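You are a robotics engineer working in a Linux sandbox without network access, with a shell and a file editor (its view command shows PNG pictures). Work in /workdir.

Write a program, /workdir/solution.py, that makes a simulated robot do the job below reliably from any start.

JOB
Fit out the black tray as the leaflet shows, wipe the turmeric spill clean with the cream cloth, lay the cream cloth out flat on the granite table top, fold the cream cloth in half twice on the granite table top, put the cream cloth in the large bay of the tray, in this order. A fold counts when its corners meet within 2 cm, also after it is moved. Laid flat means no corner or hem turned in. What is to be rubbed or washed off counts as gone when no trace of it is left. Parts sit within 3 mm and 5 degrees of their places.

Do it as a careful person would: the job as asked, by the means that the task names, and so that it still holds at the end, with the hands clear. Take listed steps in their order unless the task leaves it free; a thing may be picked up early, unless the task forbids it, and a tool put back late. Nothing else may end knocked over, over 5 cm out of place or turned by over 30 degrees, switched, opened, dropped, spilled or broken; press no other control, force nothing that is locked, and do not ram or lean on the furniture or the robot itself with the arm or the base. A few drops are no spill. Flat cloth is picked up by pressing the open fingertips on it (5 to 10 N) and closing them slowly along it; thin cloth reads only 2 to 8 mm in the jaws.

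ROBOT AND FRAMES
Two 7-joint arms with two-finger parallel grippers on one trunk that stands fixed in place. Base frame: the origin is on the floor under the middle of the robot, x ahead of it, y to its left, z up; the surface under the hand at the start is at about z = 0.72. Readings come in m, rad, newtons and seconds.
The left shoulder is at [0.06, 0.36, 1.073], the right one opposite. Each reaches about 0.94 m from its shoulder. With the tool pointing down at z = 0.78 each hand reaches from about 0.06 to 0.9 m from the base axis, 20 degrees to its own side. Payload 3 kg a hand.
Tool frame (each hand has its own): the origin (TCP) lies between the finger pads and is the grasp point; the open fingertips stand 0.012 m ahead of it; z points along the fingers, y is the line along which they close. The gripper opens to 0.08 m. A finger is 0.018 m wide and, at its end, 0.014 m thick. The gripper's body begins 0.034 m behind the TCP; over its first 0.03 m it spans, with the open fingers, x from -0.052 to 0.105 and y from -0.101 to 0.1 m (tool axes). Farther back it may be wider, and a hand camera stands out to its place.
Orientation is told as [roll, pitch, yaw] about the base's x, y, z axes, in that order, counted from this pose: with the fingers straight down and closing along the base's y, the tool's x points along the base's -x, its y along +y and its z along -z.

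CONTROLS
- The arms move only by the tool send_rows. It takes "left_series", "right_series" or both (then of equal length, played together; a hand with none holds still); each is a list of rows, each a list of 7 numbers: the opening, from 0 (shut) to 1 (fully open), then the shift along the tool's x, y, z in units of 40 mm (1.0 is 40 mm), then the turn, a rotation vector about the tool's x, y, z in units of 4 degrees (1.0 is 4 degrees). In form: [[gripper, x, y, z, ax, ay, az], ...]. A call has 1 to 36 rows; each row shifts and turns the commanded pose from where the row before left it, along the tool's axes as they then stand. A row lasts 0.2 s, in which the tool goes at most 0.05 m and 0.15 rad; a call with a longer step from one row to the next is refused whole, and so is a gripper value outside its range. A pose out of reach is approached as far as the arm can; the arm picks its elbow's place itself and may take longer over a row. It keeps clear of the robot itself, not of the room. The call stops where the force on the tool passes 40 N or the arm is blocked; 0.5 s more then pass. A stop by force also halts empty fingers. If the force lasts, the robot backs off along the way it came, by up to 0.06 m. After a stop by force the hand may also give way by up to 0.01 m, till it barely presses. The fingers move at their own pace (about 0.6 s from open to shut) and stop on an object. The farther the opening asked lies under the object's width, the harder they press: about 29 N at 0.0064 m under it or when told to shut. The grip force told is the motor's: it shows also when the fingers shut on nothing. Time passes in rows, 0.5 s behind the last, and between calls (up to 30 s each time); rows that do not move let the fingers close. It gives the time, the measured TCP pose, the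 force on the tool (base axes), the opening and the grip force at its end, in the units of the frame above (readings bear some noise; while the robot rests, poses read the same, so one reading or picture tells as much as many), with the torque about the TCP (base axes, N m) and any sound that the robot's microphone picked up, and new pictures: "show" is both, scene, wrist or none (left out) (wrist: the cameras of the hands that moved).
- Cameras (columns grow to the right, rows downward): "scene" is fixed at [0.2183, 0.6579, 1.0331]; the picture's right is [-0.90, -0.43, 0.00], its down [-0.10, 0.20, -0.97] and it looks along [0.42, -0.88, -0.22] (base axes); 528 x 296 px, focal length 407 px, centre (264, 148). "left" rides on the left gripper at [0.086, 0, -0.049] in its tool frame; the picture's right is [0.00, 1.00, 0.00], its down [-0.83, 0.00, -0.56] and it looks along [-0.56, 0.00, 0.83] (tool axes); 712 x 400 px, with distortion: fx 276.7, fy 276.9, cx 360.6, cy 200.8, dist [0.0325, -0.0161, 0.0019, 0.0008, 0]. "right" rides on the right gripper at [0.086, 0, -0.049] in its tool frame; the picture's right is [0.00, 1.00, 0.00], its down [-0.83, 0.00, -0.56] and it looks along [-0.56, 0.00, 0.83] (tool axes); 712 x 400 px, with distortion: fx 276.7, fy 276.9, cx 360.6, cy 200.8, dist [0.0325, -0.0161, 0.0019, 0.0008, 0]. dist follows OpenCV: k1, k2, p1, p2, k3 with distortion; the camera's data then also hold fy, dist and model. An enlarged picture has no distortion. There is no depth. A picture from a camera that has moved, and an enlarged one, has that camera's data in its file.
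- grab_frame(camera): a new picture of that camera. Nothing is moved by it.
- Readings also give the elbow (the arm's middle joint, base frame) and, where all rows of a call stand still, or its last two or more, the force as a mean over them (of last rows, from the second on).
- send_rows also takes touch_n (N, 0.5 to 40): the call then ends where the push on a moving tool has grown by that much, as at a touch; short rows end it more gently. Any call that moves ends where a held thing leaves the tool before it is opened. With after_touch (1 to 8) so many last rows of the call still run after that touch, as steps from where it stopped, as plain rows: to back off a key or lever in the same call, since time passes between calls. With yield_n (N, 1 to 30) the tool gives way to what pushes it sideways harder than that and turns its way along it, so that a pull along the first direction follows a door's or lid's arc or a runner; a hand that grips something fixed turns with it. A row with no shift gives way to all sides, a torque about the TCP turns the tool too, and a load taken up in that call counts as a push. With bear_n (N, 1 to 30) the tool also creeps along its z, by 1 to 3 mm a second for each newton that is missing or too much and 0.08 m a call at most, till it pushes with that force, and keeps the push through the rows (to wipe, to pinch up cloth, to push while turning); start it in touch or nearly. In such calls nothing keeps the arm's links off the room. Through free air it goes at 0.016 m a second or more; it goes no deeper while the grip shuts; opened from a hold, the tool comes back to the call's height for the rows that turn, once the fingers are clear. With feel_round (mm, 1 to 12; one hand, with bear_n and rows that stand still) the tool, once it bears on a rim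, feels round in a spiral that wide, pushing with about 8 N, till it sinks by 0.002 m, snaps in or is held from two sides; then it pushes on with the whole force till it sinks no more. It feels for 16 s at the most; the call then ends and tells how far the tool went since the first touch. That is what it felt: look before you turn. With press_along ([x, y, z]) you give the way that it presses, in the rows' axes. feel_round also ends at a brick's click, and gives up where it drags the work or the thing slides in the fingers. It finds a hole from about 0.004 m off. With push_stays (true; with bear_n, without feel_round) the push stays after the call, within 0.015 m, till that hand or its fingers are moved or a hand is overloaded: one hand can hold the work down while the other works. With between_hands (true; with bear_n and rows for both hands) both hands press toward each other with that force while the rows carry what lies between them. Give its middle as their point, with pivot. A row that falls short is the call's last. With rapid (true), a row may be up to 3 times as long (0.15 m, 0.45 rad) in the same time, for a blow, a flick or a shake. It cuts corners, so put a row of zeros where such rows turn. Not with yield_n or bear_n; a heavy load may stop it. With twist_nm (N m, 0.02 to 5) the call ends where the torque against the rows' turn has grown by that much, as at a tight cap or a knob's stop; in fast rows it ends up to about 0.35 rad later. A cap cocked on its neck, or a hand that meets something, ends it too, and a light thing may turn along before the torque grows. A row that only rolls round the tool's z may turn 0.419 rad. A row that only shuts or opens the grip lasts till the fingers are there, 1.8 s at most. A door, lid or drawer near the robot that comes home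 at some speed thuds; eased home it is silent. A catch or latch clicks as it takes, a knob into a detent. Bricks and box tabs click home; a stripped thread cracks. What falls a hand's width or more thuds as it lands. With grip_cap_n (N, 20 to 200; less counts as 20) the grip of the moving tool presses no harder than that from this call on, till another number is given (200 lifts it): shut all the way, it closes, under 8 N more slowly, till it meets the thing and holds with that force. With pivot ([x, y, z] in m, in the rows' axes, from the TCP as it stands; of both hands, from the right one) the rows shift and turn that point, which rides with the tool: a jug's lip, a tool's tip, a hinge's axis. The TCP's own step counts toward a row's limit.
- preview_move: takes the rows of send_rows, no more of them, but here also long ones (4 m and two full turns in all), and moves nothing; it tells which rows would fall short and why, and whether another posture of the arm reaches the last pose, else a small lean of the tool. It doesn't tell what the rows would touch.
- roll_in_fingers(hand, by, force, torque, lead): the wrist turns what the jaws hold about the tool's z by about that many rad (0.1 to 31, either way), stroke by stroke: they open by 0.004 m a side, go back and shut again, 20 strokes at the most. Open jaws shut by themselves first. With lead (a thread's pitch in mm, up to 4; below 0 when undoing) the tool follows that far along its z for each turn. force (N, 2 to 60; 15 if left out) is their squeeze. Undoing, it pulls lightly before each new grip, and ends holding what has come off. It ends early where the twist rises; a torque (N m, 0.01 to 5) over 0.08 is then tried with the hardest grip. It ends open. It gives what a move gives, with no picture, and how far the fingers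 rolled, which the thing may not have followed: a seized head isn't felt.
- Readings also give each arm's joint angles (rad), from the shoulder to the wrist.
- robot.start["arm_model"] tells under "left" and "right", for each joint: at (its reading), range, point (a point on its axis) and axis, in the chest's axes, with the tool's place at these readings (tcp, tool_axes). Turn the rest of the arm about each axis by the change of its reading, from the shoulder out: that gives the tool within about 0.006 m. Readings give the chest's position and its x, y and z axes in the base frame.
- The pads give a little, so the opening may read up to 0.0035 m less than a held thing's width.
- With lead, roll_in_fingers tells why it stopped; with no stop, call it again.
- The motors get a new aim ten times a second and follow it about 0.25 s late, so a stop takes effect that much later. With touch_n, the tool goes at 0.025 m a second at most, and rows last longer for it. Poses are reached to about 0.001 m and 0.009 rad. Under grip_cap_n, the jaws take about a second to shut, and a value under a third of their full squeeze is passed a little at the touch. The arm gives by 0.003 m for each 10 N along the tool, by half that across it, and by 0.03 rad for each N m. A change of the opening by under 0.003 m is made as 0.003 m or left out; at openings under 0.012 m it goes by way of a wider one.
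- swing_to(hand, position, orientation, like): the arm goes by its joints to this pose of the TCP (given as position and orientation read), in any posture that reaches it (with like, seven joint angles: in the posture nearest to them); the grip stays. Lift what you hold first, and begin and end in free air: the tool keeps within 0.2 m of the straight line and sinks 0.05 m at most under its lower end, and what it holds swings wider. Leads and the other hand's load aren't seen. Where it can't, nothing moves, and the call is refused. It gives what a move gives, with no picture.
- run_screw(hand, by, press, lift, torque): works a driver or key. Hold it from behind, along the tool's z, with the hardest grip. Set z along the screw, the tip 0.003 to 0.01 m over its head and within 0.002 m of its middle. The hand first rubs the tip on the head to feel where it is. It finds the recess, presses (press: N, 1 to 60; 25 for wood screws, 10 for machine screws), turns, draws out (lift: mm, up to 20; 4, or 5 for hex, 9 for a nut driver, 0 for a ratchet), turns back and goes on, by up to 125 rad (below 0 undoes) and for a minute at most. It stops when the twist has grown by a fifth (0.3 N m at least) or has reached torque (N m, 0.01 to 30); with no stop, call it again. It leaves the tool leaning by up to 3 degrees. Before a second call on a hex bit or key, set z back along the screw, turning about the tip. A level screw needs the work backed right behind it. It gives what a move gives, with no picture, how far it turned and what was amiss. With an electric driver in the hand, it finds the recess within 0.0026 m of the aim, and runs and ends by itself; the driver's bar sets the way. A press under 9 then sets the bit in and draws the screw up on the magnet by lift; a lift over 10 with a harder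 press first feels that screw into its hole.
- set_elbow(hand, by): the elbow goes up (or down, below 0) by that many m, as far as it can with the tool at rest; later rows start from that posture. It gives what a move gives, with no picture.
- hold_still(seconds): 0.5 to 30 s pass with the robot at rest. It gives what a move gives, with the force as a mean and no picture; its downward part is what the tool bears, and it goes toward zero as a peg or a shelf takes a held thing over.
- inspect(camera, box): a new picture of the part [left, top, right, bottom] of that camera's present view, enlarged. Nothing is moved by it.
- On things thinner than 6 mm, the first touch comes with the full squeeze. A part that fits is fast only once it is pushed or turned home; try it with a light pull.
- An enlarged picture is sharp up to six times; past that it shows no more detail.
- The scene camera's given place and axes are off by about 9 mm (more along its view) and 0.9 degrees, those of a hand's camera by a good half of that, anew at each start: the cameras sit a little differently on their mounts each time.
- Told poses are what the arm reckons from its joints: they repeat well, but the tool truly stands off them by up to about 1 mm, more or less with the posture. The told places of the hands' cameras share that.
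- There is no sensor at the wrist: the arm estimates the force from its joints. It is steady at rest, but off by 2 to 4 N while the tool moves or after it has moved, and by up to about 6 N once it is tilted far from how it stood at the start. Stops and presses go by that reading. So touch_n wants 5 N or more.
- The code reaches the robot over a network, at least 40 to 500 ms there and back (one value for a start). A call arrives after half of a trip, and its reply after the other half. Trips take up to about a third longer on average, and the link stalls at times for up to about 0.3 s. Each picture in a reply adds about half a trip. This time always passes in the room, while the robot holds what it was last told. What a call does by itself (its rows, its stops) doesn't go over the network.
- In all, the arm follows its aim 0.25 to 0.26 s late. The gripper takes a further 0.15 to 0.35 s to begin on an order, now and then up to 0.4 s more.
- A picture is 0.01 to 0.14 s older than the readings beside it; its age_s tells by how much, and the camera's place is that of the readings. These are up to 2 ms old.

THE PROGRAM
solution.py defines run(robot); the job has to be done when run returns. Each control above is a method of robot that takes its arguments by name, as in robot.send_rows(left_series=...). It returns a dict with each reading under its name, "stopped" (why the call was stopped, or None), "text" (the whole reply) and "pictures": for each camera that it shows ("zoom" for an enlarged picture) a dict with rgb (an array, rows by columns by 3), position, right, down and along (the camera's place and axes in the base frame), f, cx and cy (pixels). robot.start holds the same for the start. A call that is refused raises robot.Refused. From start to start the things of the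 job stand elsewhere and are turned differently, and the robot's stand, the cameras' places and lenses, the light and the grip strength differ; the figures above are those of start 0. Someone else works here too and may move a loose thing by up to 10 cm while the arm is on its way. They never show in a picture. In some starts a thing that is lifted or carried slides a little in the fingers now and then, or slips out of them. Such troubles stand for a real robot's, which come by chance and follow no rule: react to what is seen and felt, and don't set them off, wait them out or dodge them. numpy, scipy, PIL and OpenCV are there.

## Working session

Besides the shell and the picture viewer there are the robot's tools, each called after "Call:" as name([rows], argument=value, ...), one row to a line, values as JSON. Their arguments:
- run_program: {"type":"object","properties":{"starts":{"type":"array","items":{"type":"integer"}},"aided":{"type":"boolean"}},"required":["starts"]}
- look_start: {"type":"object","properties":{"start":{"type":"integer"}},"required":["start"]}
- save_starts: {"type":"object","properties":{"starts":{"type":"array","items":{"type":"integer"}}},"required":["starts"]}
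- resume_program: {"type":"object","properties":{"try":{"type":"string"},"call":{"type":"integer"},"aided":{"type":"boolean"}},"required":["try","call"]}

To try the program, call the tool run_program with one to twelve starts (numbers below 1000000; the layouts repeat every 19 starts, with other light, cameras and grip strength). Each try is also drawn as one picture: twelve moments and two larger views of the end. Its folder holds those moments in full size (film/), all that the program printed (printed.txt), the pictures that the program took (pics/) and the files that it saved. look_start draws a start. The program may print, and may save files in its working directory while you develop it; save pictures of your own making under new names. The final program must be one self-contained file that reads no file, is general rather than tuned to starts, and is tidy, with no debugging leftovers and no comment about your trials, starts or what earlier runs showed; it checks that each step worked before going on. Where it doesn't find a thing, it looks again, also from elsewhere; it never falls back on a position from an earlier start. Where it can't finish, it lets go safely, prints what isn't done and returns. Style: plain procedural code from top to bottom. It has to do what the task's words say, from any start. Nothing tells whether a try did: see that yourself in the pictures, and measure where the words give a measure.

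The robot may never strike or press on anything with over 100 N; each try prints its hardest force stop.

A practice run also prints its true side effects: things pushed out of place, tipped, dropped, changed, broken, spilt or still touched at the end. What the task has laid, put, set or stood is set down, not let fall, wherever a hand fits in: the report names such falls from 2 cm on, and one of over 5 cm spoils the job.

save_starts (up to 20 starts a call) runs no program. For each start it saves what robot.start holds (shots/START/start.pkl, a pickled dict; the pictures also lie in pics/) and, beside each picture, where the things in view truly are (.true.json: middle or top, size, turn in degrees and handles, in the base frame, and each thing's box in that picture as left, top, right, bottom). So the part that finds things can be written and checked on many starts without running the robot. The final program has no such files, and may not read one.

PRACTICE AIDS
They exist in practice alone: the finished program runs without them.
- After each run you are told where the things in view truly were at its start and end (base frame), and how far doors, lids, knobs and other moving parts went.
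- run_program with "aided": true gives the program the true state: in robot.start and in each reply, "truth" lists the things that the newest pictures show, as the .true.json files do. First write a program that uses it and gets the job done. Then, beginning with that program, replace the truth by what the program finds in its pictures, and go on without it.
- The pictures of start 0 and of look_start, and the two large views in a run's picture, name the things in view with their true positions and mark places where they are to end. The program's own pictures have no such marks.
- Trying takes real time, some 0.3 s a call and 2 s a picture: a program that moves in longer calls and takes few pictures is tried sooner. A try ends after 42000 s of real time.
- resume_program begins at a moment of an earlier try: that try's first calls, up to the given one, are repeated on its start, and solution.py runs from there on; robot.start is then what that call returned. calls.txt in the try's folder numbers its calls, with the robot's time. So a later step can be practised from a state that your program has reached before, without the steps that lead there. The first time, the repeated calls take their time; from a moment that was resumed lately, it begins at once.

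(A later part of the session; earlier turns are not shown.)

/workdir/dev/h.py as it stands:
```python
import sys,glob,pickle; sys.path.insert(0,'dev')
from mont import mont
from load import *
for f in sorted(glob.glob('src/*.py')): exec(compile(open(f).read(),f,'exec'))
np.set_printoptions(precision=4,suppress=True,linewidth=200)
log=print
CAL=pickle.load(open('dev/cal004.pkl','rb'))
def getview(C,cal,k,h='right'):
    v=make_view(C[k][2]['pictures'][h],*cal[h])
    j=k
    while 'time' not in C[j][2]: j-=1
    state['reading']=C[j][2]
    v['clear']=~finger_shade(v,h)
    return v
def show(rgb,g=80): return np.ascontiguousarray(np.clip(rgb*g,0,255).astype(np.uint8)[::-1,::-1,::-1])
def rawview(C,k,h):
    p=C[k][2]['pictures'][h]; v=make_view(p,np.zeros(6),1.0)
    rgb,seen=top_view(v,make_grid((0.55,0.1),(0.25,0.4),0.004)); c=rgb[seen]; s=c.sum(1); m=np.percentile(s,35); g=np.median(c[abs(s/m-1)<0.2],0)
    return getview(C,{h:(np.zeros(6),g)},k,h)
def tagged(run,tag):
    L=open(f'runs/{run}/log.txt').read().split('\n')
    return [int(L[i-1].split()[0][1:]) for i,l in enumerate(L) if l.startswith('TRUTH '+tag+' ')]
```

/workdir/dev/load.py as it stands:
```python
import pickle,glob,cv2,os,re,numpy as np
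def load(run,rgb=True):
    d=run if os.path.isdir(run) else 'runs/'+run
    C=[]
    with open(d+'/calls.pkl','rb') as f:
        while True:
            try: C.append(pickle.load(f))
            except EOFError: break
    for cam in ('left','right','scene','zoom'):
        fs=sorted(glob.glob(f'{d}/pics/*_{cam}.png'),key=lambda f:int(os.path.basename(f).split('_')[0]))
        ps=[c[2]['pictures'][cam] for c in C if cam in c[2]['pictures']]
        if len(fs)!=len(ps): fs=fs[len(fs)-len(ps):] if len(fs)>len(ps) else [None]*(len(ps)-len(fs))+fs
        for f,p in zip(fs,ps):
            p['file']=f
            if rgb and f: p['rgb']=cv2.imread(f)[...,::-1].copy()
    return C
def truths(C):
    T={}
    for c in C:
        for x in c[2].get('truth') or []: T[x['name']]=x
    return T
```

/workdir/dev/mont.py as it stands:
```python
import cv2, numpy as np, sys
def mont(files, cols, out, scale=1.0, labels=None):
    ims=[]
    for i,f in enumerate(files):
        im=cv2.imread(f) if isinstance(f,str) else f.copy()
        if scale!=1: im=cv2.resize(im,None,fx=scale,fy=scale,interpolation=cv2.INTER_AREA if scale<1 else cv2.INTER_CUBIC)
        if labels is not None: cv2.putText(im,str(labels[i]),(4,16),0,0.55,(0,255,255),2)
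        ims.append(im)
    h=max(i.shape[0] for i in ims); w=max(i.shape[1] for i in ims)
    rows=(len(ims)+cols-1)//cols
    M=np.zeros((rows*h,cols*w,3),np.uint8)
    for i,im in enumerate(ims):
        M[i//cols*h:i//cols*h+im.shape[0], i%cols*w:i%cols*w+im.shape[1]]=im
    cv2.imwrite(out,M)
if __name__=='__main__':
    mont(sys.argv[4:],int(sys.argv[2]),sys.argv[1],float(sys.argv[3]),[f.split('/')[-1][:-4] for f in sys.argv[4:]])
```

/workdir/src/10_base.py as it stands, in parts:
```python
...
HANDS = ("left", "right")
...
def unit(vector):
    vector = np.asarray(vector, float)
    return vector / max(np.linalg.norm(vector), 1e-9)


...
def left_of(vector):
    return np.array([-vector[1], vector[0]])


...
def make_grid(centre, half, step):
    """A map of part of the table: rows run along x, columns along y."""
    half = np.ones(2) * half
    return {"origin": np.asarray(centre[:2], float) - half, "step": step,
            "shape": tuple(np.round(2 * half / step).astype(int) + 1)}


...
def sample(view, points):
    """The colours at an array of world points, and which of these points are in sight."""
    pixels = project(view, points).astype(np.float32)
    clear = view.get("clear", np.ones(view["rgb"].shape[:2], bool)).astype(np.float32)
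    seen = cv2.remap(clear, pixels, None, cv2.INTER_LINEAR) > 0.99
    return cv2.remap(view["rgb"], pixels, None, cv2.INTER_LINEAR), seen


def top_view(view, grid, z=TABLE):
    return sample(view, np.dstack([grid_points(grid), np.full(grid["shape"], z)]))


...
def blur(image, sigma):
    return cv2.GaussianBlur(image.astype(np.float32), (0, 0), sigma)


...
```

View /workdir/view/a.png

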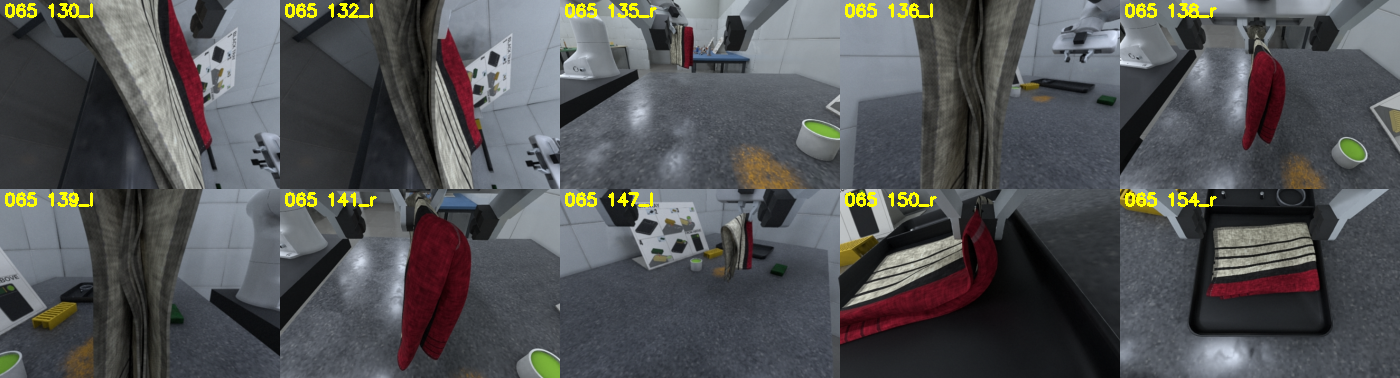

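```bash
cd /workdir && cat > /tmp/a.py <<'E'
exec(open('dev/h.py').read())
ims=[];L=[]
for s in (38,57,76,95,114,133,152,171,190,209,247,228):
    r=f'019_start{s}'; C=load(r); ks=tagged(r,'free')
    if not ks: continue
    k=ks[0]; v=rawview(C,k,'left')
    c=np.array([t for t in C[k][2]['truth'] if 'cloth' in t['name']][0]['own_corners'])[:,:2]
    e=unit(c[3]-c[2]); n=-left_of(e); m=(c[2]+c[3])/2
    V=np.arange(-0.17,0.1701,0.001); U=np.arange(0.01,0.04,0.001)
    P=m+U[:,None,None]*n+V[None,:,None]*e
    rgb,seen=sample(v,np.dstack([P,np.full(P.shape[:2],0.722)])); pr=rgb.mean(0); warm=pr[:,0]-pr[:,2]; top=np.percentile(pr[:,1],85)
    on=V[warm>0.12]; mid=(on[0]+on[-1])/2; red=V[pr[:,0]>2*pr[:,1]]-mid
    mins=[round(1000*(V[i]-mid)) for i in range(3,len(V)-3) if pr[i,0]==pr[i-3:i+4,0].min() and pr[i,0]<0.5*top and abs(V[i]-mid)<0.12]
    if s<120: print(s,round(np.linalg.norm(c[3]-c[2]),3),round(np.ptp(on),3),red[[0,-1]],mins,round(top,2),round(warm[50],2),round(pr[:,0].min(),2))
    g=make_grid((0.54,0.13),(0.24,0.2),0.002); rgb,seen=top_view(v,g,0.722); b=blur(rgb,1); w=(b[...,0]-b[...,2])*seen
    ims.append(show(np.dstack([w+0.1]*3),450)); L.append(str(s))
mont(ims,6,'view/a.png',1,L)
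E
python /tmp/a.py 2>&1 | tail -12
```

```text
38 0.281 0.27 [-0.023  0.025] [-92, -73, -52, -29, 35, 54, 74, 93] 2.88 0.45 0.54
57 0.279 0.271 [-0.0225  0.0245] [-93, -74, -53, -37, -30, 28, 34, 38, 54, 75, 94] 2.83 0.37 0.44
76 0.279 0.278 [-0.024  0.025] [-95, -76, -55, -31, 34, 55, 75, 95] 2.88 0.44 0.54
95 0.281 0.269 [-0.0235  0.0245] [-92, -74, -53, -30, 37, 53, 74, 92] 2.84 0.41 0.51
114 0.279 0.278 [-0.024  0.026] [-95, -75, -54, -37, -30, 29, 35, 55, 77, 96] 3.0 0.39 0.53
```

View /workdir/view/a.png

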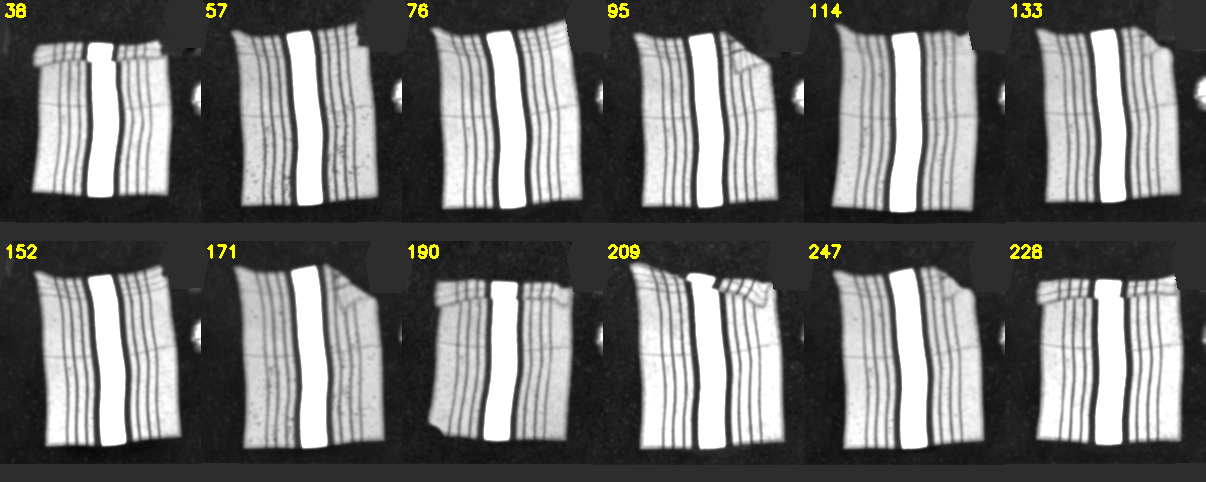

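```bash
cd /workdir && cat > /tmp/a.py <<'E'
exec(open('dev/h.py').read())
ims=[];L=[]
for r in ('runs/005_start0','runs/005_start5'):
    C=load(r); S=pickle.load(open(glob.glob(r+'/state_*.pkl')[0],'rb')); cal={h:(S['mount'][h],S['grey'][h]) for h in HANDS}; T=S['tray']; n=0
    for k,c in enumerate(C):
        if 'right' not in c[2]['pictures'] or k<6: continue
        v=getview(C,cal,k)
        if np.linalg.norm((v['position']-T[0])[:2])>0.1: continue
        g=make_grid(T[0],(0.19,0.135),0.001); rgb,seen=top_view(v,g,0.746); im=show(rgb*seen[...,None],130)
        n+=1
        if n in (1,2,3,4,7): ims.append(im); L.append(str(k))
    print(r,'truth' in C[6][2],T[0])
mont(ims[:5],5,'view/a.png',1,L)
E
python /tmp/a.py; grep -hE "^(standing|seated|press|Runtime)" runs/005_start{0,5,13,15}/log.txt | cut -c1-70 | paste -sd'|' | cut -c1-2500
```

```text
runs/005_start0 True [ 0.6461 -0.4857  0.72  ]
runs/005_start5 True [ 0.6447 -0.3835  0.72  ]
standing -0.0006971334026173448|press -0.0036000000000000476|press -0.008900000000000019|seated rack [ 0.0002  0.0014 -0.    ] 0.43501946572500605 True|standing 0.0005389350330591292|press 0.0010999999999999899|press 0.0004999999999999449|seated tub [ 0.0007 -0.0012  0.    ] 0.0 False|standing 0.0002133213875821216|seated scourer [ 0.     -0.0001 -0.    ] -0.7373346623851652 True|standing -0.0003176076250629434|press 0.0013999999999999568|press -0.011500000000000066|seated rack [0.0004 0.0018 0.    ] 0.1565831635507275 True|standing 0.001087816658993046|press 0.0009000000000000119|press 0.0005999999999999339|seated tub [ 0.0002 -0.0001  0.    ] 0.0 False|standing 0.0002873983738053143|seated scourer [-0.0004  0.0008 -0.    ] 0.34105704589760305 True|standing -0.00044068010737285945|press 0.0007000000000000339|press 0.00019999999999997797|seated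 rack [ 0.0039 -0.0001 -0.    ] -0.2276509222450919 True|RuntimeError: the rack would not sit in its place|standing -0.0009681441050343187|press 0.0004999999999999449|press 0.00029999999999996696|seated rack [0.004 0.001 0.   ] 0.2579965696791855 True|RuntimeError: the rack would not sit in its place
```

View /workdir/view/a.png

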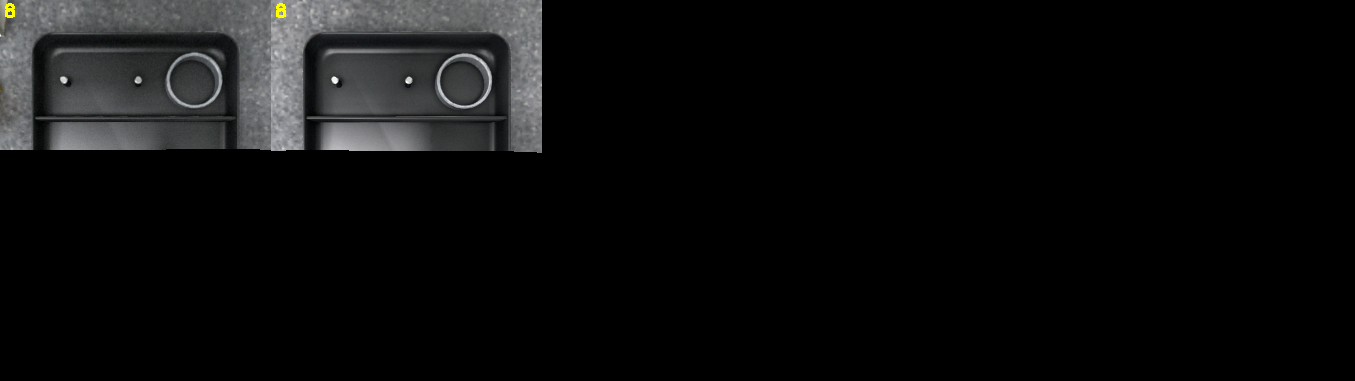

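```bash
cd /workdir && wc -l src/*.py dev/*.py && cat src/10_base.py
```

```text
   345 src/10_base.py
   251 src/20_find.py
   345 src/30_parts.py
    14 src/90_run.py
    12 dev/all.py
    63 dev/cal.py
    25 dev/e1.py
    12 dev/e2.py
    17 dev/e3.py
    13 dev/ed.py
    15 dev/exp.py
    16 dev/gaps.py
    12 dev/geo.py
    22 dev/h.py
    14 dev/last.py
    54 dev/lib0.py
    21 dev/load.py
    16 dev/mont.py
    14 dev/pics.py
    16 dev/resume.py
    14 dev/some.py
    20 dev/t.py
    15 dev/t2.py
    10 dev/tab.py
    11 dev/tail.py
     7 dev/tr.py
    37 dev/wrap.py
    18 dev/x1.py
    28 dev/x10.py
    16 dev/x11.py
    40 dev/x12.py
    26 dev/x2.py
    27 dev/x3.py
    24 dev/x4.py
    24 dev/x5.py
    30 dev/x6.py
    19 dev/x7.py
    17 dev/x8.py
    16 dev/x9.py
   126 dev/xl.py
   256 dev/xl2.py
    10 dev/y1.py
     9 dev/y10.py
     4 dev/y11.py
     6 dev/y12.py
     7 dev/y13.py
     4 dev/y14.py
     7 dev/y15.py
     8 dev/y16.py
     3 dev/y17.py
     4 dev/y18.py
     8 dev/y19.py
    11 dev/y2.py
    10 dev/y3.py
     5 dev/y4.py
     8 dev/y5.py
     9 dev/y6.py
    17 dev/y7.py
    13 dev/y8.py
     7 dev/y9.py
  2228 total
"""Fit out the tray, wipe up the spill, then spread, fold and stow the cloth."""

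import cv2
import numpy as np
from scipy import ndimage
from scipy.optimize import least_squares
from scipy.spatial.transform import Rotation

HANDS = ("left", "right")
SIDE = {"left": 1.0, "right": -1.0}
OTHER = {"left": "right", "right": "left"}
TABLE = 0.72                # height of the table top
TIP = 0.012                 # fingertips ahead of the TCP
JAW = 0.08                  # full opening
TRAVEL = TABLE + 0.16       # TCP height that clears everything but the leaflet
UP = np.array([0.0, 0.0, 1.0])

state = {}                  # the robot, its last reading and what has been seen so far


# ---------------------------------------------------------------- geometry

def unit(vector):
    vector = np.asarray(vector, float)
    return vector / max(np.linalg.norm(vector), 1e-9)


def heading(vector):
    return float(np.arctan2(vector[1], vector[0]))


def direction(angle):
    return np.array([np.cos(angle), np.sin(angle)])


def left_of(vector):
    return np.array([-vector[1], vector[0]])


def wrap(angle, period=2 * np.pi):
    return (angle + period / 2) % period - period / 2


def at(xy, z):
    return np.array([xy[0], xy[1], z], float)


def spin(yaw):
    return Rotation.from_euler("z", yaw).as_matrix()


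def tool(yaw=0.0, lean=0.0):
    """Tool axes: fingers down, leant toward the camera's side, then turned by yaw."""
    return spin(yaw) @ Rotation.from_euler("y", lean).as_matrix() @ np.diag([-1.0, 1.0, -1.0])


def tool_yaw(axes):
    return heading(axes[:, 1]) - np.pi / 2


def shoulder(hand):
    return np.array([0.06, 0.36 * SIDE[hand], 1.073])


def wrist_twist(hand, position, yaw):
    """How far the last joint stands from the middle of its range."""
    return wrap(yaw - heading(at(position, 0) - shoulder(hand)) + SIDE[hand] * np.pi / 4)


def reachable(hand, position, axes):
    to_flange = position - 0.207 * axes[:, 2] - shoulder(hand)
    along = to_flange @ axes[:, 2]
    across = np.linalg.norm(to_flange - along * axes[:, 2])
    stretch = np.hypot(along, across - 0.088)
    return 0.2 < stretch < 0.705 and abs(wrist_twist(hand, position, tool_yaw(axes))) < 2.55


def easy_yaw(hand, position, yaw):
    """Of a yaw and its opposite, the one that is easier on the wrist."""
    return min((yaw, yaw + np.pi), key=lambda y: abs(wrist_twist(hand, position, y)))


# ---------------------------------------------------------------- motion

def pose(hand):
    reading = state["reading"]
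    turn = Rotation.from_euler("xyz", reading[hand + "_orientation"]).as_matrix()
    return np.array(reading[hand + "_position"], float), turn @ tool()


def opening(hand):
    return state["reading"][hand + "_grip_width"]


def force(hand):
    return np.array(state["reading"][hand + "_contact_force"], float)


def play(tracks, **options):
    """Take each hand through its list of (position, axes[, opening]), one pose a row."""
    series = {}
    for hand, track in tracks.items():
        position, axes = pose(hand)
        rows = []
        for point in track:
            if len(point) > 2:
                state["grip"][hand] = point[2]
            shift = axes.T @ (point[0] - position) / 0.04
            turn = np.degrees(Rotation.from_matrix(axes.T @ point[1]).as_rotvec()) / 4
            grip = float(np.clip(state["grip"][hand] / JAW, 0, 1))
            rows.append([grip] + shift.tolist() + turn.tolist())
            position, axes = point[:2]
        series[hand + "_series"] = rows
    for first in range(0, len(rows), 36):
        batch = {name: every[first:first + 36] for name, every in series.items()}
        state["reading"] = state["robot"].send_rows(**batch, **options)
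        if state["reading"]["stopped"] or "out of reach" in state["reading"]["text"]:
            return False
    return True


def between(hand, start, goal, shares):
    """Poses on the straight way between two poses; the wrist turns within its range."""
    yaws = [tool_yaw(axes) for _, axes in (start, goal)]
    bearings = [heading(position - shoulder(hand)) for position, _ in (start, goal)]
    turn = (wrist_twist(hand, goal[0], yaws[1]) + bearings[1]
            - wrist_twist(hand, start[0], yaws[0]) - bearings[0])
    tilt = Rotation.from_matrix((spin(turn) @ start[1]).T @ goal[1]).as_rotvec()
    poses = [(start[0] + share * (goal[0] - start[0]),
              spin(share * turn) @ start[1] @ Rotation.from_rotvec(share * tilt).as_matrix())
             for share in shares]
    return poses, abs(turn) + np.linalg.norm(tilt)


def follow(paths, speed=0.2, settle=0, **options):
    """Take the hands together through equally many waypoints (position, axes)."""
    tracks = {hand: [pose(hand)] for hand in paths}
    for goals in zip(*paths.values()):
        count = 1
        for hand, goal in zip(paths, goals):
            start = tracks[hand][-1]
            count = max(count, np.linalg.norm(goal[0] - start[0]) / (0.2 * speed),
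                        between(hand, start, goal, [])[1] / 0.14)
        count = int(np.ceil(count))
        for hand, goal in zip(paths, goals):
            shares = np.arange(1, count + 1) / count
            tracks[hand] += between(hand, tracks[hand][-1], goal, shares)[0]
    return play({hand: track[1:] + track[-1:] * settle for hand, track in tracks.items()},
                **options)


def move(hand, position, axes=None, speed=0.2, **options):
    axes = pose(hand)[1] if axes is None else axes
    return follow({hand: [(np.asarray(position, float), axes)]}, speed, **options)


def rise(hand, height, speed=0.2):
    position = pose(hand)[0]
    if position[2] < height - 0.005:
        move(hand, at(position, height), speed=speed)


def set_jaws(hands, width, rows=3, **options):
    """Change the opening evenly over some rows, with the hands at rest."""
    tracks = {}
    for hand in hands:
        widths = np.linspace(opening(hand), width, rows + 1)[1:].tolist() + [width] * 2
        tracks[hand] = [(*pose(hand), w) for w in widths]
    return play(tracks, **options)


# ---------------------------------------------------------------- cameras

def make_view(picture, mount, grey):
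    """A picture with its corrected camera; colours are scaled so that the granite reads 1."""
    axes = np.array([picture["right"], picture["down"], picture["along"]], float).T
    matrix = np.array([[picture["f"], 0, picture["cx"]],
                       [0, picture.get("fy", picture["f"]), picture["cy"]], [0, 0, 1.0]])
    return {"rgb": (picture["rgb"] / grey).astype(np.float32),
            "position": np.array(picture["position"], float) + axes @ mount[:3],
            "axes": axes @ Rotation.from_rotvec(mount[3:6]).as_matrix(),
            "matrix": matrix, "dist": np.array(picture.get("dist", np.zeros(5)), float)}


def hand_view(hand, picture):
    view = make_view(picture, state["mount"][hand], state["grey"][hand])
    view["clear"] = ~finger_shade(view, hand)
    return view


def look(hand):
    return hand_view(hand, state["robot"].grab_frame(camera=hand)["pictures"][hand])


def project(view, points):
    local = (np.asarray(points) - view["position"]) @ view["axes"]
    depth = np.maximum(local[..., 2], 1e-3)
    x, y = local[..., 0] / depth, local[..., 1] / depth
    square = np.minimum(x * x + y * y, 3.0)
    k1, k2, p1, p2 = view["dist"][:4]
    radial = 1 + k1 * square + k2 * square ** 2
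    u, v = np.clip(x, -2, 2), np.clip(y, -2, 2)
    x = x * radial + 2 * p1 * u * v + p2 * (square + 2 * u * u)
    y = y * radial + p1 * (square + 2 * v * v) + 2 * p2 * u * v
    matrix = view["matrix"]
    return np.stack([x * matrix[0, 0] + matrix[0, 2], y * matrix[1, 1] + matrix[1, 2]], -1)


def cast(view, pixels, z):
    """Where the rays through some pixels meet the level z."""
    pixels = np.asarray(pixels, float).reshape(-1, 1, 2)
    flat = cv2.undistortPoints(pixels, view["matrix"], view["dist"]).reshape(-1, 2)
    rays = np.c_[flat, np.ones(len(flat))] @ view["axes"].T
    reach = (z - view["position"][2]) / np.minimum(rays[:, 2], -1e-3)
    return view["position"] + rays * reach[:, None]


def make_grid(centre, half, step):
    """A map of part of the table: rows run along x, columns along y."""
    half = np.ones(2) * half
    return {"origin": np.asarray(centre[:2], float) - half, "step": step,
            "shape": tuple(np.round(2 * half / step).astype(int) + 1)}


def to_world(grid, cells):
    return grid["origin"] + np.asarray(cells, float) * grid["step"]


def to_cells(grid, points):
    return (np.asarray(points, float)[..., :2] - grid["origin"]) / grid["step"]


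def grid_points(grid):
    return to_world(grid, np.moveaxis(np.indices(grid["shape"]), 0, -1))


def sample(view, points):
    """The colours at an array of world points, and which of these points are in sight."""
    pixels = project(view, points).astype(np.float32)
    clear = view.get("clear", np.ones(view["rgb"].shape[:2], bool)).astype(np.float32)
    seen = cv2.remap(clear, pixels, None, cv2.INTER_LINEAR) > 0.99
    return cv2.remap(view["rgb"], pixels, None, cv2.INTER_LINEAR), seen


def top_view(view, grid, z=TABLE):
    return sample(view, np.dstack([grid_points(grid), np.full(grid["shape"], z)]))


def box_corners(low, high):
    return np.array([[x, y, z] for x in (low[0], high[0]) for y in (low[1], high[1])
                     for z in (low[2], high[2])])


def silhouette(view, points):
    """The pixels covered by the convex body with these corners."""
    mask = np.zeros(view["rgb"].shape[:2], np.uint8)
    pixels = np.clip(project(view, points), -5000, 5000).astype(np.int32)
    cv2.fillConvexPoly(mask, cv2.convexHull(pixels), 1)
    return mask > 0


def finger_shade(view, hand):
    """The pixels that a hand's own fingers cover."""
    position, axes = pose(hand)
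    inner = opening(hand) / 2
    finger = np.vstack([box_corners((-0.011, inner - 0.001, -0.012), (0.011, inner + 0.017, 0.013)),
                        box_corners((-0.012, inner, -0.032), (0.012, inner + 0.028, -0.022))])
    return np.logical_or(*[silhouette(view, position + (finger * [1, side, 1]) @ axes.T)
                           for side in (1, -1)])


def blobs(mask, least=1):
    """The connected patches of a mask with at least so many pixels, largest first."""
    labels, _ = ndimage.label(mask, np.ones((3, 3)))
    sizes = np.bincount(labels.ravel())[1:]
    return [labels == i + 1 for i in np.argsort(-sizes)[:12] if sizes[i] >= least]


def morph(mask, operation, radius):
    disc = cv2.getStructuringElement(cv2.MORPH_ELLIPSE, (2 * radius + 1, 2 * radius + 1))
    return cv2.morphologyEx(mask.astype(np.uint8), operation, disc) > 0


def blur(image, sigma):
    return cv2.GaussianBlur(image.astype(np.float32), (0, 0), sigma)


def match_speckle(views, grid):
    """Pixel pairs that show the same speck of granite in two views."""
    maps = []
    for view in views:
        rgb, seen = top_view(view, grid)
        grey = rgb.mean(2) / np.median(rgb[seen])
        maps.append((blur(grey, 1) - blur(grey, 5), seen))
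    half, slack = 18, 24
    reach = half + slack
    pairs = []
    for row in range(reach, grid["shape"][0] - reach, 24):
        for column in range(reach, grid["shape"][1] - reach, 24):
            patch = np.s_[row - half:row + half + 1, column - half:column + half + 1]
            around = np.s_[row - reach:row + reach + 1, column - reach:column + reach + 1]
            if not all(seen[patch].all() for _, seen in maps) or maps[0][0][patch].std() > 0.09:
                continue
            score = cv2.matchTemplate(maps[1][0][around], maps[0][0][patch], cv2.TM_CCOEFF_NORMED)
            i, j = np.unravel_index(score.argmax(), score.shape)
            if score[i, j] < 0.5 or min(i, j) == 0 or max(i, j) == 2 * slack:
                continue
            fine = [0.5 * (a - c) / (a - 2 * b + c - 1e-9)
                    for a, b, c in (score[i - 1:i + 2, j], score[i, j - 1:j + 2])]
            cells = [(row, column), (row + i - slack + fine[0], column + j - slack + fine[1])]
            pairs.append([project(view, at(to_world(grid, cell), TABLE))
                          for view, cell in zip(views, cells)])
    return np.array(pairs).reshape(-1, 2, 2)


def fit_mount(pictures, centre):
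    """The shift and turn of a camera on its mount, and the granite's colour in it."""
    grid = make_grid(centre, 0.3, 0.001)
    views = [make_view(picture, np.zeros(6), 1.0) for picture in pictures]
    matches = {(a, b): match_speckle((views[a], views[b]), grid)
               for b in range(len(views)) for a in range(b)}
    matches = {key: pairs for key, pairs in matches.items() if len(pairs)}
    if sum(len(pairs) for pairs in matches.values()) < 40:
        raise RuntimeError("the hand cameras show too little of the table to be calibrated")
    # Unknown are the mount, the table's height and the arm's own small error in each view.
    spread = np.array([0.005] * 3 + [0.007] * 3 + [0.001]
                      + ([0.0005] * 3 + [0.0015] * 3) * len(pictures))

    def misfit(guess):
        trial = [make_view({**picture, "rgb": np.zeros(3)}, guess[:6] + error, 1.0)
                 for picture, error in zip(pictures, guess[7:].reshape(-1, 6))]
        z = TABLE + guess[6]
        gaps = [(cast(trial[a], pairs[:, 0], z) - cast(trial[b], pairs[:, 1], z))[:, :2].ravel()
                for (a, b), pairs in matches.items()]
        return np.r_[weights * np.concatenate(gaps) / 0.0007, guess / spread], np.concatenate(gaps)

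    guess, weights = np.zeros(len(spread)), 0.05
    for tolerance in (0.004, 0.002, 0.001, 0.0005, 0.0005):
        guess = least_squares(lambda g: misfit(g)[0], guess, x_scale=spread, max_nfev=4).x
        weights = 1 / (1 + (misfit(guess)[1] / tolerance) ** 2)
    guess[:3] -= guess[6] * views[0]["axes"][2]
    rgb, seen = top_view(views[0], make_grid((0.55, 0.0), (0.15, 0.45), 0.003))
    colours = rgb[seen]
    level = colours.sum(1) / np.median(colours.sum(1))
    return guess[:6], np.median(colours[abs(level - 1) < 0.25], axis=0)
```

```bash
cd /workdir && cat src/20_find.py
```

```text
# ---------------------------------------------------------------- finding rigid things

# Sizes, how deep the fingertips take each part, and its seat in the tray's frame,
# whose origin lies on the table under the tray's middle and whose x points to the small bay.
PARTS = {
    "rack": {"size": (0.110, 0.052, 0.028), "depth": 0.009, "seat": (0.115, 0.037, 0.004)},
    "tub": {"size": (0.052, 0.052, 0.044), "depth": 0.015, "seat": (0.115, -0.063, 0.004)},
    "scourer": {"size": (0.095, 0.050, 0.020), "depth": 0.014, "seat": (0.115, 0.037, 0.032)},
}
TRAY_SIZE = np.array([0.32, 0.21, 0.026])
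LARGE_BAY = np.array([-0.0425, 0.0, 0.004])
PINS = np.array([[0.115, 0.077, 0.015], [0.115, -0.003, 0.015]])
RING, RING_RADIUS = np.array([0.115, -0.063, 0.014]), 0.0308
LEAFLET_HALF, LEAFLET_SLOPE, LEAFLET_DEPTH, LEAFLET_HEIGHT = 0.21, 0.5, 0.195, 0.265

# Hue range in degrees, least saturation, least brightness.
COLOURS = {"rack": (40, 56, 0.45, 0.25), "tub": (66, 100, 0.38, 0.6),
           "scourer": (104, 150, 0.28, 0.12), "red": (335, 368, 0.45, 0.25)}


def hsv_of(rgb):
    return np.moveaxis(cv2.cvtColor(blur(rgb, 0.8), cv2.COLOR_RGB2HSV), 2, 0)


def coloured(rgb, name):
    hue, saturation, value = hsv_of(rgb)
    low, high, least_saturation, least_value = COLOURS[name]
    return ((hue - low) % 360 < high - low) & (saturation > least_saturation) & (value > least_value)


def frame_on_table(xy, yaw):
    return at(xy, TABLE), spin(yaw)


def placed(frame, points):
    return frame[0] + np.asarray(points) @ frame[1].T


def within(frame, points):
    return (np.asarray(points) - frame[0]) @ frame[1]


def circle(radius, z=0.0, count=48):
    angles = np.arange(count) * 2 * np.pi / count
    return np.c_[radius * np.cos(angles), radius * np.sin(angles), np.full(count, z)]


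def standing_box(size, margin=0.0):
    half = np.array(size[:2]) / 2 + margin
    return box_corners((-half[0], -half[1], 0), (half[0], half[1], size[2] + margin))


def find_leaflet(views):
    """The frame at the middle of the leaflet's front edge, with x pointing into it."""
    grid = make_grid((0.87, 0.0), (0.15, 0.6), 0.002)
    edge = np.zeros(grid["shape"], bool)
    for view in views:
        rgb, seen = top_view(view, grid)
        _, saturation, value = hsv_of(rgb)
        white = morph(seen & (value > 1.4) & (saturation < 0.125), cv2.MORPH_CLOSE, 1)
        for patch in blobs(white, 600):
            edge |= patch & (np.cumsum(patch, 0) == 1) & np.roll(seen, 2, 0)
    edge = to_world(grid, np.argwhere(edge.T)[:, ::-1])
    lines = [np.polyfit((a[1], b[1]), (a[0], b[0]), 1)
             for a in edge[::10] for b in edge[::10] if b[1] - a[1] > 0.1]
    edge = max((edge[abs(np.polyval(line, edge[:, 1]) - edge[:, 0]) < 0.004] for line in lines),
               key=len, default=edge[:0])
    edge = max((edge[abs(edge[:, 1] - y) < LEAFLET_HALF + 0.01] for y in edge[:, 1]),
               key=len, default=edge)
    if len(edge) < 100 or np.ptp(edge[:, 1]) < 1.7 * LEAFLET_HALF:
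        return None
    slope, offset = np.polyfit(edge[:, 1], edge[:, 0], 1)
    middle = (edge[0, 1] + edge[-1, 1]) / 2
    return frame_on_table((slope * middle + offset - 0.003, middle), -np.arctan(slope))


def leaflet_shade(view, margin=0.0):
    corners = [(x, side * (LEAFLET_HALF + margin), z) for side in (1, -1) for x, z in
               ((-margin, 0), (LEAFLET_DEPTH + margin, 0),
                (LEAFLET_SLOPE * LEAFLET_HEIGHT - margin, LEAFLET_HEIGHT + margin))]
    corners = placed(state["leaflet"], corners)
    edges = np.concatenate([np.linspace(a, b, 12) for a in corners for b in corners])
    ahead = edges[(edges - view["position"]) @ view["axes"][:, 2] > 0.03]
    return silhouette(view, ahead) if len(ahead) else np.zeros(view["rgb"].shape[:2], bool)


def leaflet_gap(points):
    """How far each point lies outside the leaflet and its stand."""
    x, y, z = np.moveaxis(within(state["leaflet"], points), -1, 0)
    front = (LEAFLET_SLOPE * z - x) / np.hypot(1, LEAFLET_SLOPE)
    return np.max([front, abs(y) - LEAFLET_HALF - 0.005, z - LEAFLET_HEIGHT], axis=0)


def box_gap(frame, size, points):
    """How far each point lies outside a box that stands on a frame."""
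    half = np.array(size) / 2
    return (abs(within(frame, points) - half * UP) - half).max(-1)


def brightness(view, points):
    rgb, seen = sample(view, np.asarray(points)[None])
    return np.where(seen[0], rgb[0].mean(1), np.nan)


def find_tray(view):
    """The tray's frame, roughly, from its dark outline and the light ring in its small bay."""
    grid = make_grid((0.62, -0.15), (0.38, 0.65), 0.002)
    rgb, seen = top_view(view, grid, TABLE + 0.018)
    _, saturation, value = hsv_of(rgb)
    dark = ndimage.binary_fill_holes(morph(seen & (value < 0.62) & (saturation < 0.3),
                                           cv2.MORPH_CLOSE, 2))
    for patch in blobs(morph(dark, cv2.MORPH_OPEN, 12), 10000):
        centre, sides, angle = cv2.minAreaRect(np.argwhere(patch).astype(np.float32))
        if np.abs(np.sort(sides)[::-1] * grid["step"] - TRAY_SIZE[:2]).max() > 0.045:
            continue
        yaw = np.radians(angle + (90 if sides[0] < sides[1] else 0))
        frames = [frame_on_table(to_world(grid, centre), yaw + turn) for turn in (0, np.pi)]
        disc = np.vstack([circle(radius) for radius in np.arange(0.01, 0.034, 0.002)])
        ridges = {**view, "rgb": cv2.morphologyEx(view["rgb"], cv2.MORPH_TOPHAT, np.ones((7, 7)))}
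        return max(frames, key=lambda f: np.nansum(brightness(ridges, placed(f, RING + disc)) ** 2))
    return None


def refine_tray(view, tray):
    """The tray's frame from a close view of its pins and ring."""
    grid = make_grid(placed(tray, PINS[1]), 0.15, 0.0005)
    rgb, seen = top_view(view, grid, TABLE + PINS[0, 2])
    grey = np.log(np.clip(rgb.mean(2), 0.25, 1.0))
    radii = np.hypot(*(np.indices((151, 151)) - 75)) * grid["step"]

    def contrast(light, dark):
        kernel = light / light.sum() - dark / dark.sum()
        return np.where(seen, cv2.filter2D(grey, -1, kernel.astype(np.float32)), -1)

    def peak(score, near, radius):
        close = np.linalg.norm(grid_points(grid) - near[:2], axis=2) < radius
        best = score[close].max()
        top = blobs(close & (score > 0.9 * best)) if best > 0.15 else []
        return to_world(grid, np.argwhere(top[0]).mean(0)) if top else None

    ring_score = contrast(abs(radii - RING_RADIUS + 0.001) < 0.001,
                          abs(radii - RING_RADIUS - 0.001) < 0.001)
    pin_score = contrast(radii < 0.0035, abs(radii - 0.0055) < 0.0015)
    ring = peak(ring_score, placed(tray, RING), 0.025)
    if ring is None:
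        return None
    shift = at(ring - placed(tray, RING)[:2], 0)
    pins = [peak(pin_score, placed(tray, pin) + shift, 0.012) for pin in PINS]
    if any(pin is None for pin in pins):
        return None
    found = np.array(pins + [cast(view, project(view, at(ring, TABLE + PINS[0, 2])),
                                  TABLE + RING[2])[0, :2]])
    model = np.vstack([PINS, RING])
    yaw = heading(found[0] - found[2]) - np.pi / 2
    origins = found - (model @ spin(yaw).T)[:, :2]
    log("tray", origins, np.degrees(yaw))
    if np.abs(origins - origins.mean(0)).max() > 0.002:
        return None
    return frame_on_table(origins.mean(0), yaw)


def tray_in_place(view, tray):
    """Whether the tray's rim, seen from above it, still runs where its frame says."""
    steps = []
    for along, out in ((0, 1), (1, 0)):
        for side in (1, -1):
            rim = np.tile(TRAY_SIZE * [side / 2, side / 2, 1], (40, 1))
            rim[:, along] = np.linspace(-1, 1, 40) * (TRAY_SIZE[along] / 2 - 0.025)
            across = 0.0035 * side * np.eye(3)[out]
            step = (brightness(view, placed(tray, rim + across))
                    - brightness(view, placed(tray, rim - across)))
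            steps.append(step[np.isfinite(step)])
    log("rim", [(len(s), np.round(np.median(s), 2)) for s in steps if len(s)])
    return all(np.median(step) > 0.12 for step in steps if len(step) >= 10)


def part_model(name, view, frame):
    """Points whose outline is that of the part's coloured patch."""
    if name == "rack":
        return standing_box(PARTS[name]["size"])
    if name == "scourer":
        round_off = 0.004
        core = standing_box(np.array(PARTS[name]["size"]) - 2 * round_off) + round_off * UP
        ball = [unit(step - 1) for step in np.indices((3, 3, 3)).reshape(3, -1).T]
        return (core[:, None] + round_off * np.array(ball)).reshape(-1, 3)
    # The soap lies a little under the tub's rim, which hides its near side.
    radius, rim, soap = 0.023, PARTS[name]["size"][2], 0.040
    eye = within(frame, view["position"])
    visible = []
    for level, other in ((rim, soap), (soap, rim)):
        points = circle(radius, level, 72)
        crossing = eye + (points - eye) * (other - eye[2]) / (level - eye[2])
        visible.append(points[np.linalg.norm(crossing[:, :2], axis=1) <= radius])
    return np.vstack(visible)


def fit_outline(view, patch, name, frame, freedom):
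    """Shift and turn a frame, by about `freedom` at most, till the part covers the patch."""
    ways = circle(1.0, count=72)[:, :2]
    pixels = np.argwhere(patch & ~morph(patch, cv2.MORPH_ERODE, 1) | patch & border(patch))[:, ::-1]
    spans = pixels @ ways.T
    outermost = pixels[spans.argmax(0)]
    hidden = morph(~view["clear"] | border(patch), cv2.MORPH_DILATE, 3)
    cut = hidden[outermost[:, 1], outermost[:, 0]]
    top = PARTS[name]["size"][2] * UP
    model = part_model(name, view, frame)
    spread = np.r_[freedom, 0.5]

    def moved(change):
        axes = frame[1] @ Rotation.from_rotvec(change[3:6]).as_matrix()
        return placed(frame, top + change[:3]) - axes @ top, axes

    def misfit(change):
        gap = (project(view, placed(moved(change), model)) @ ways.T).max(0) + change[6] - spans.max(0)
        return np.r_[np.where(cut, np.minimum(gap, 0), gap), change / spread]

    fit = least_squares(misfit, np.zeros(7), x_scale=spread, loss="soft_l1",
                        bounds=(-4 * spread, 4 * spread))
    result = moved(fit.x)
    metres_per_pixel = np.linalg.norm(result[0] - view["position"]) / view["matrix"][0, 0]
    return result, float(np.sqrt(np.mean(fit.fun[:72] ** 2)) * metres_per_pixel), cut.mean()


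def border(image):
    return np.pad(np.zeros(np.array(image.shape[:2]) - 2, bool), 1, constant_values=True)


def part_patches(view, name):
    mask = morph(coloured(view["rgb"], name) & view["clear"], cv2.MORPH_CLOSE, 2)
    return blobs(morph(mask, cv2.MORPH_OPEN, 1), 120)


def find_part(view, name, level=TABLE):
    """The frame under a part that stands upright on about the given level."""
    size = PARTS[name]["size"]
    best, least = None, 0.004
    for patch in part_patches(view, name)[:4]:
        pixels = np.argwhere(patch)[:, ::-1]
        points = cast(view, pixels, level + size[2])[:, :2]
        centre, sides, angle = cv2.minAreaRect(points.astype(np.float32))
        if leaflet_shade(view)[patch].all() and within(state["leaflet"], at(centre, 0))[0] > -0.02:
            continue
        frame = at(centre, level), spin(np.radians(angle + (90 if sides[0] < sides[1] else 0)))
        frame, error, cut = fit_outline(view, patch, name, frame,
                                        (0.03, 0.03, 1e-5, 1e-4, 1e-4, 1e-4 if name == "tub" else 0.3))
        log("  part", name, frame[0], round(np.degrees(heading(frame[1][:, 0])), 1), round(error * 1000, 2), round(cut, 2))
        if error < least and cut < 0.35:
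            best, least = frame, error
    return best
```

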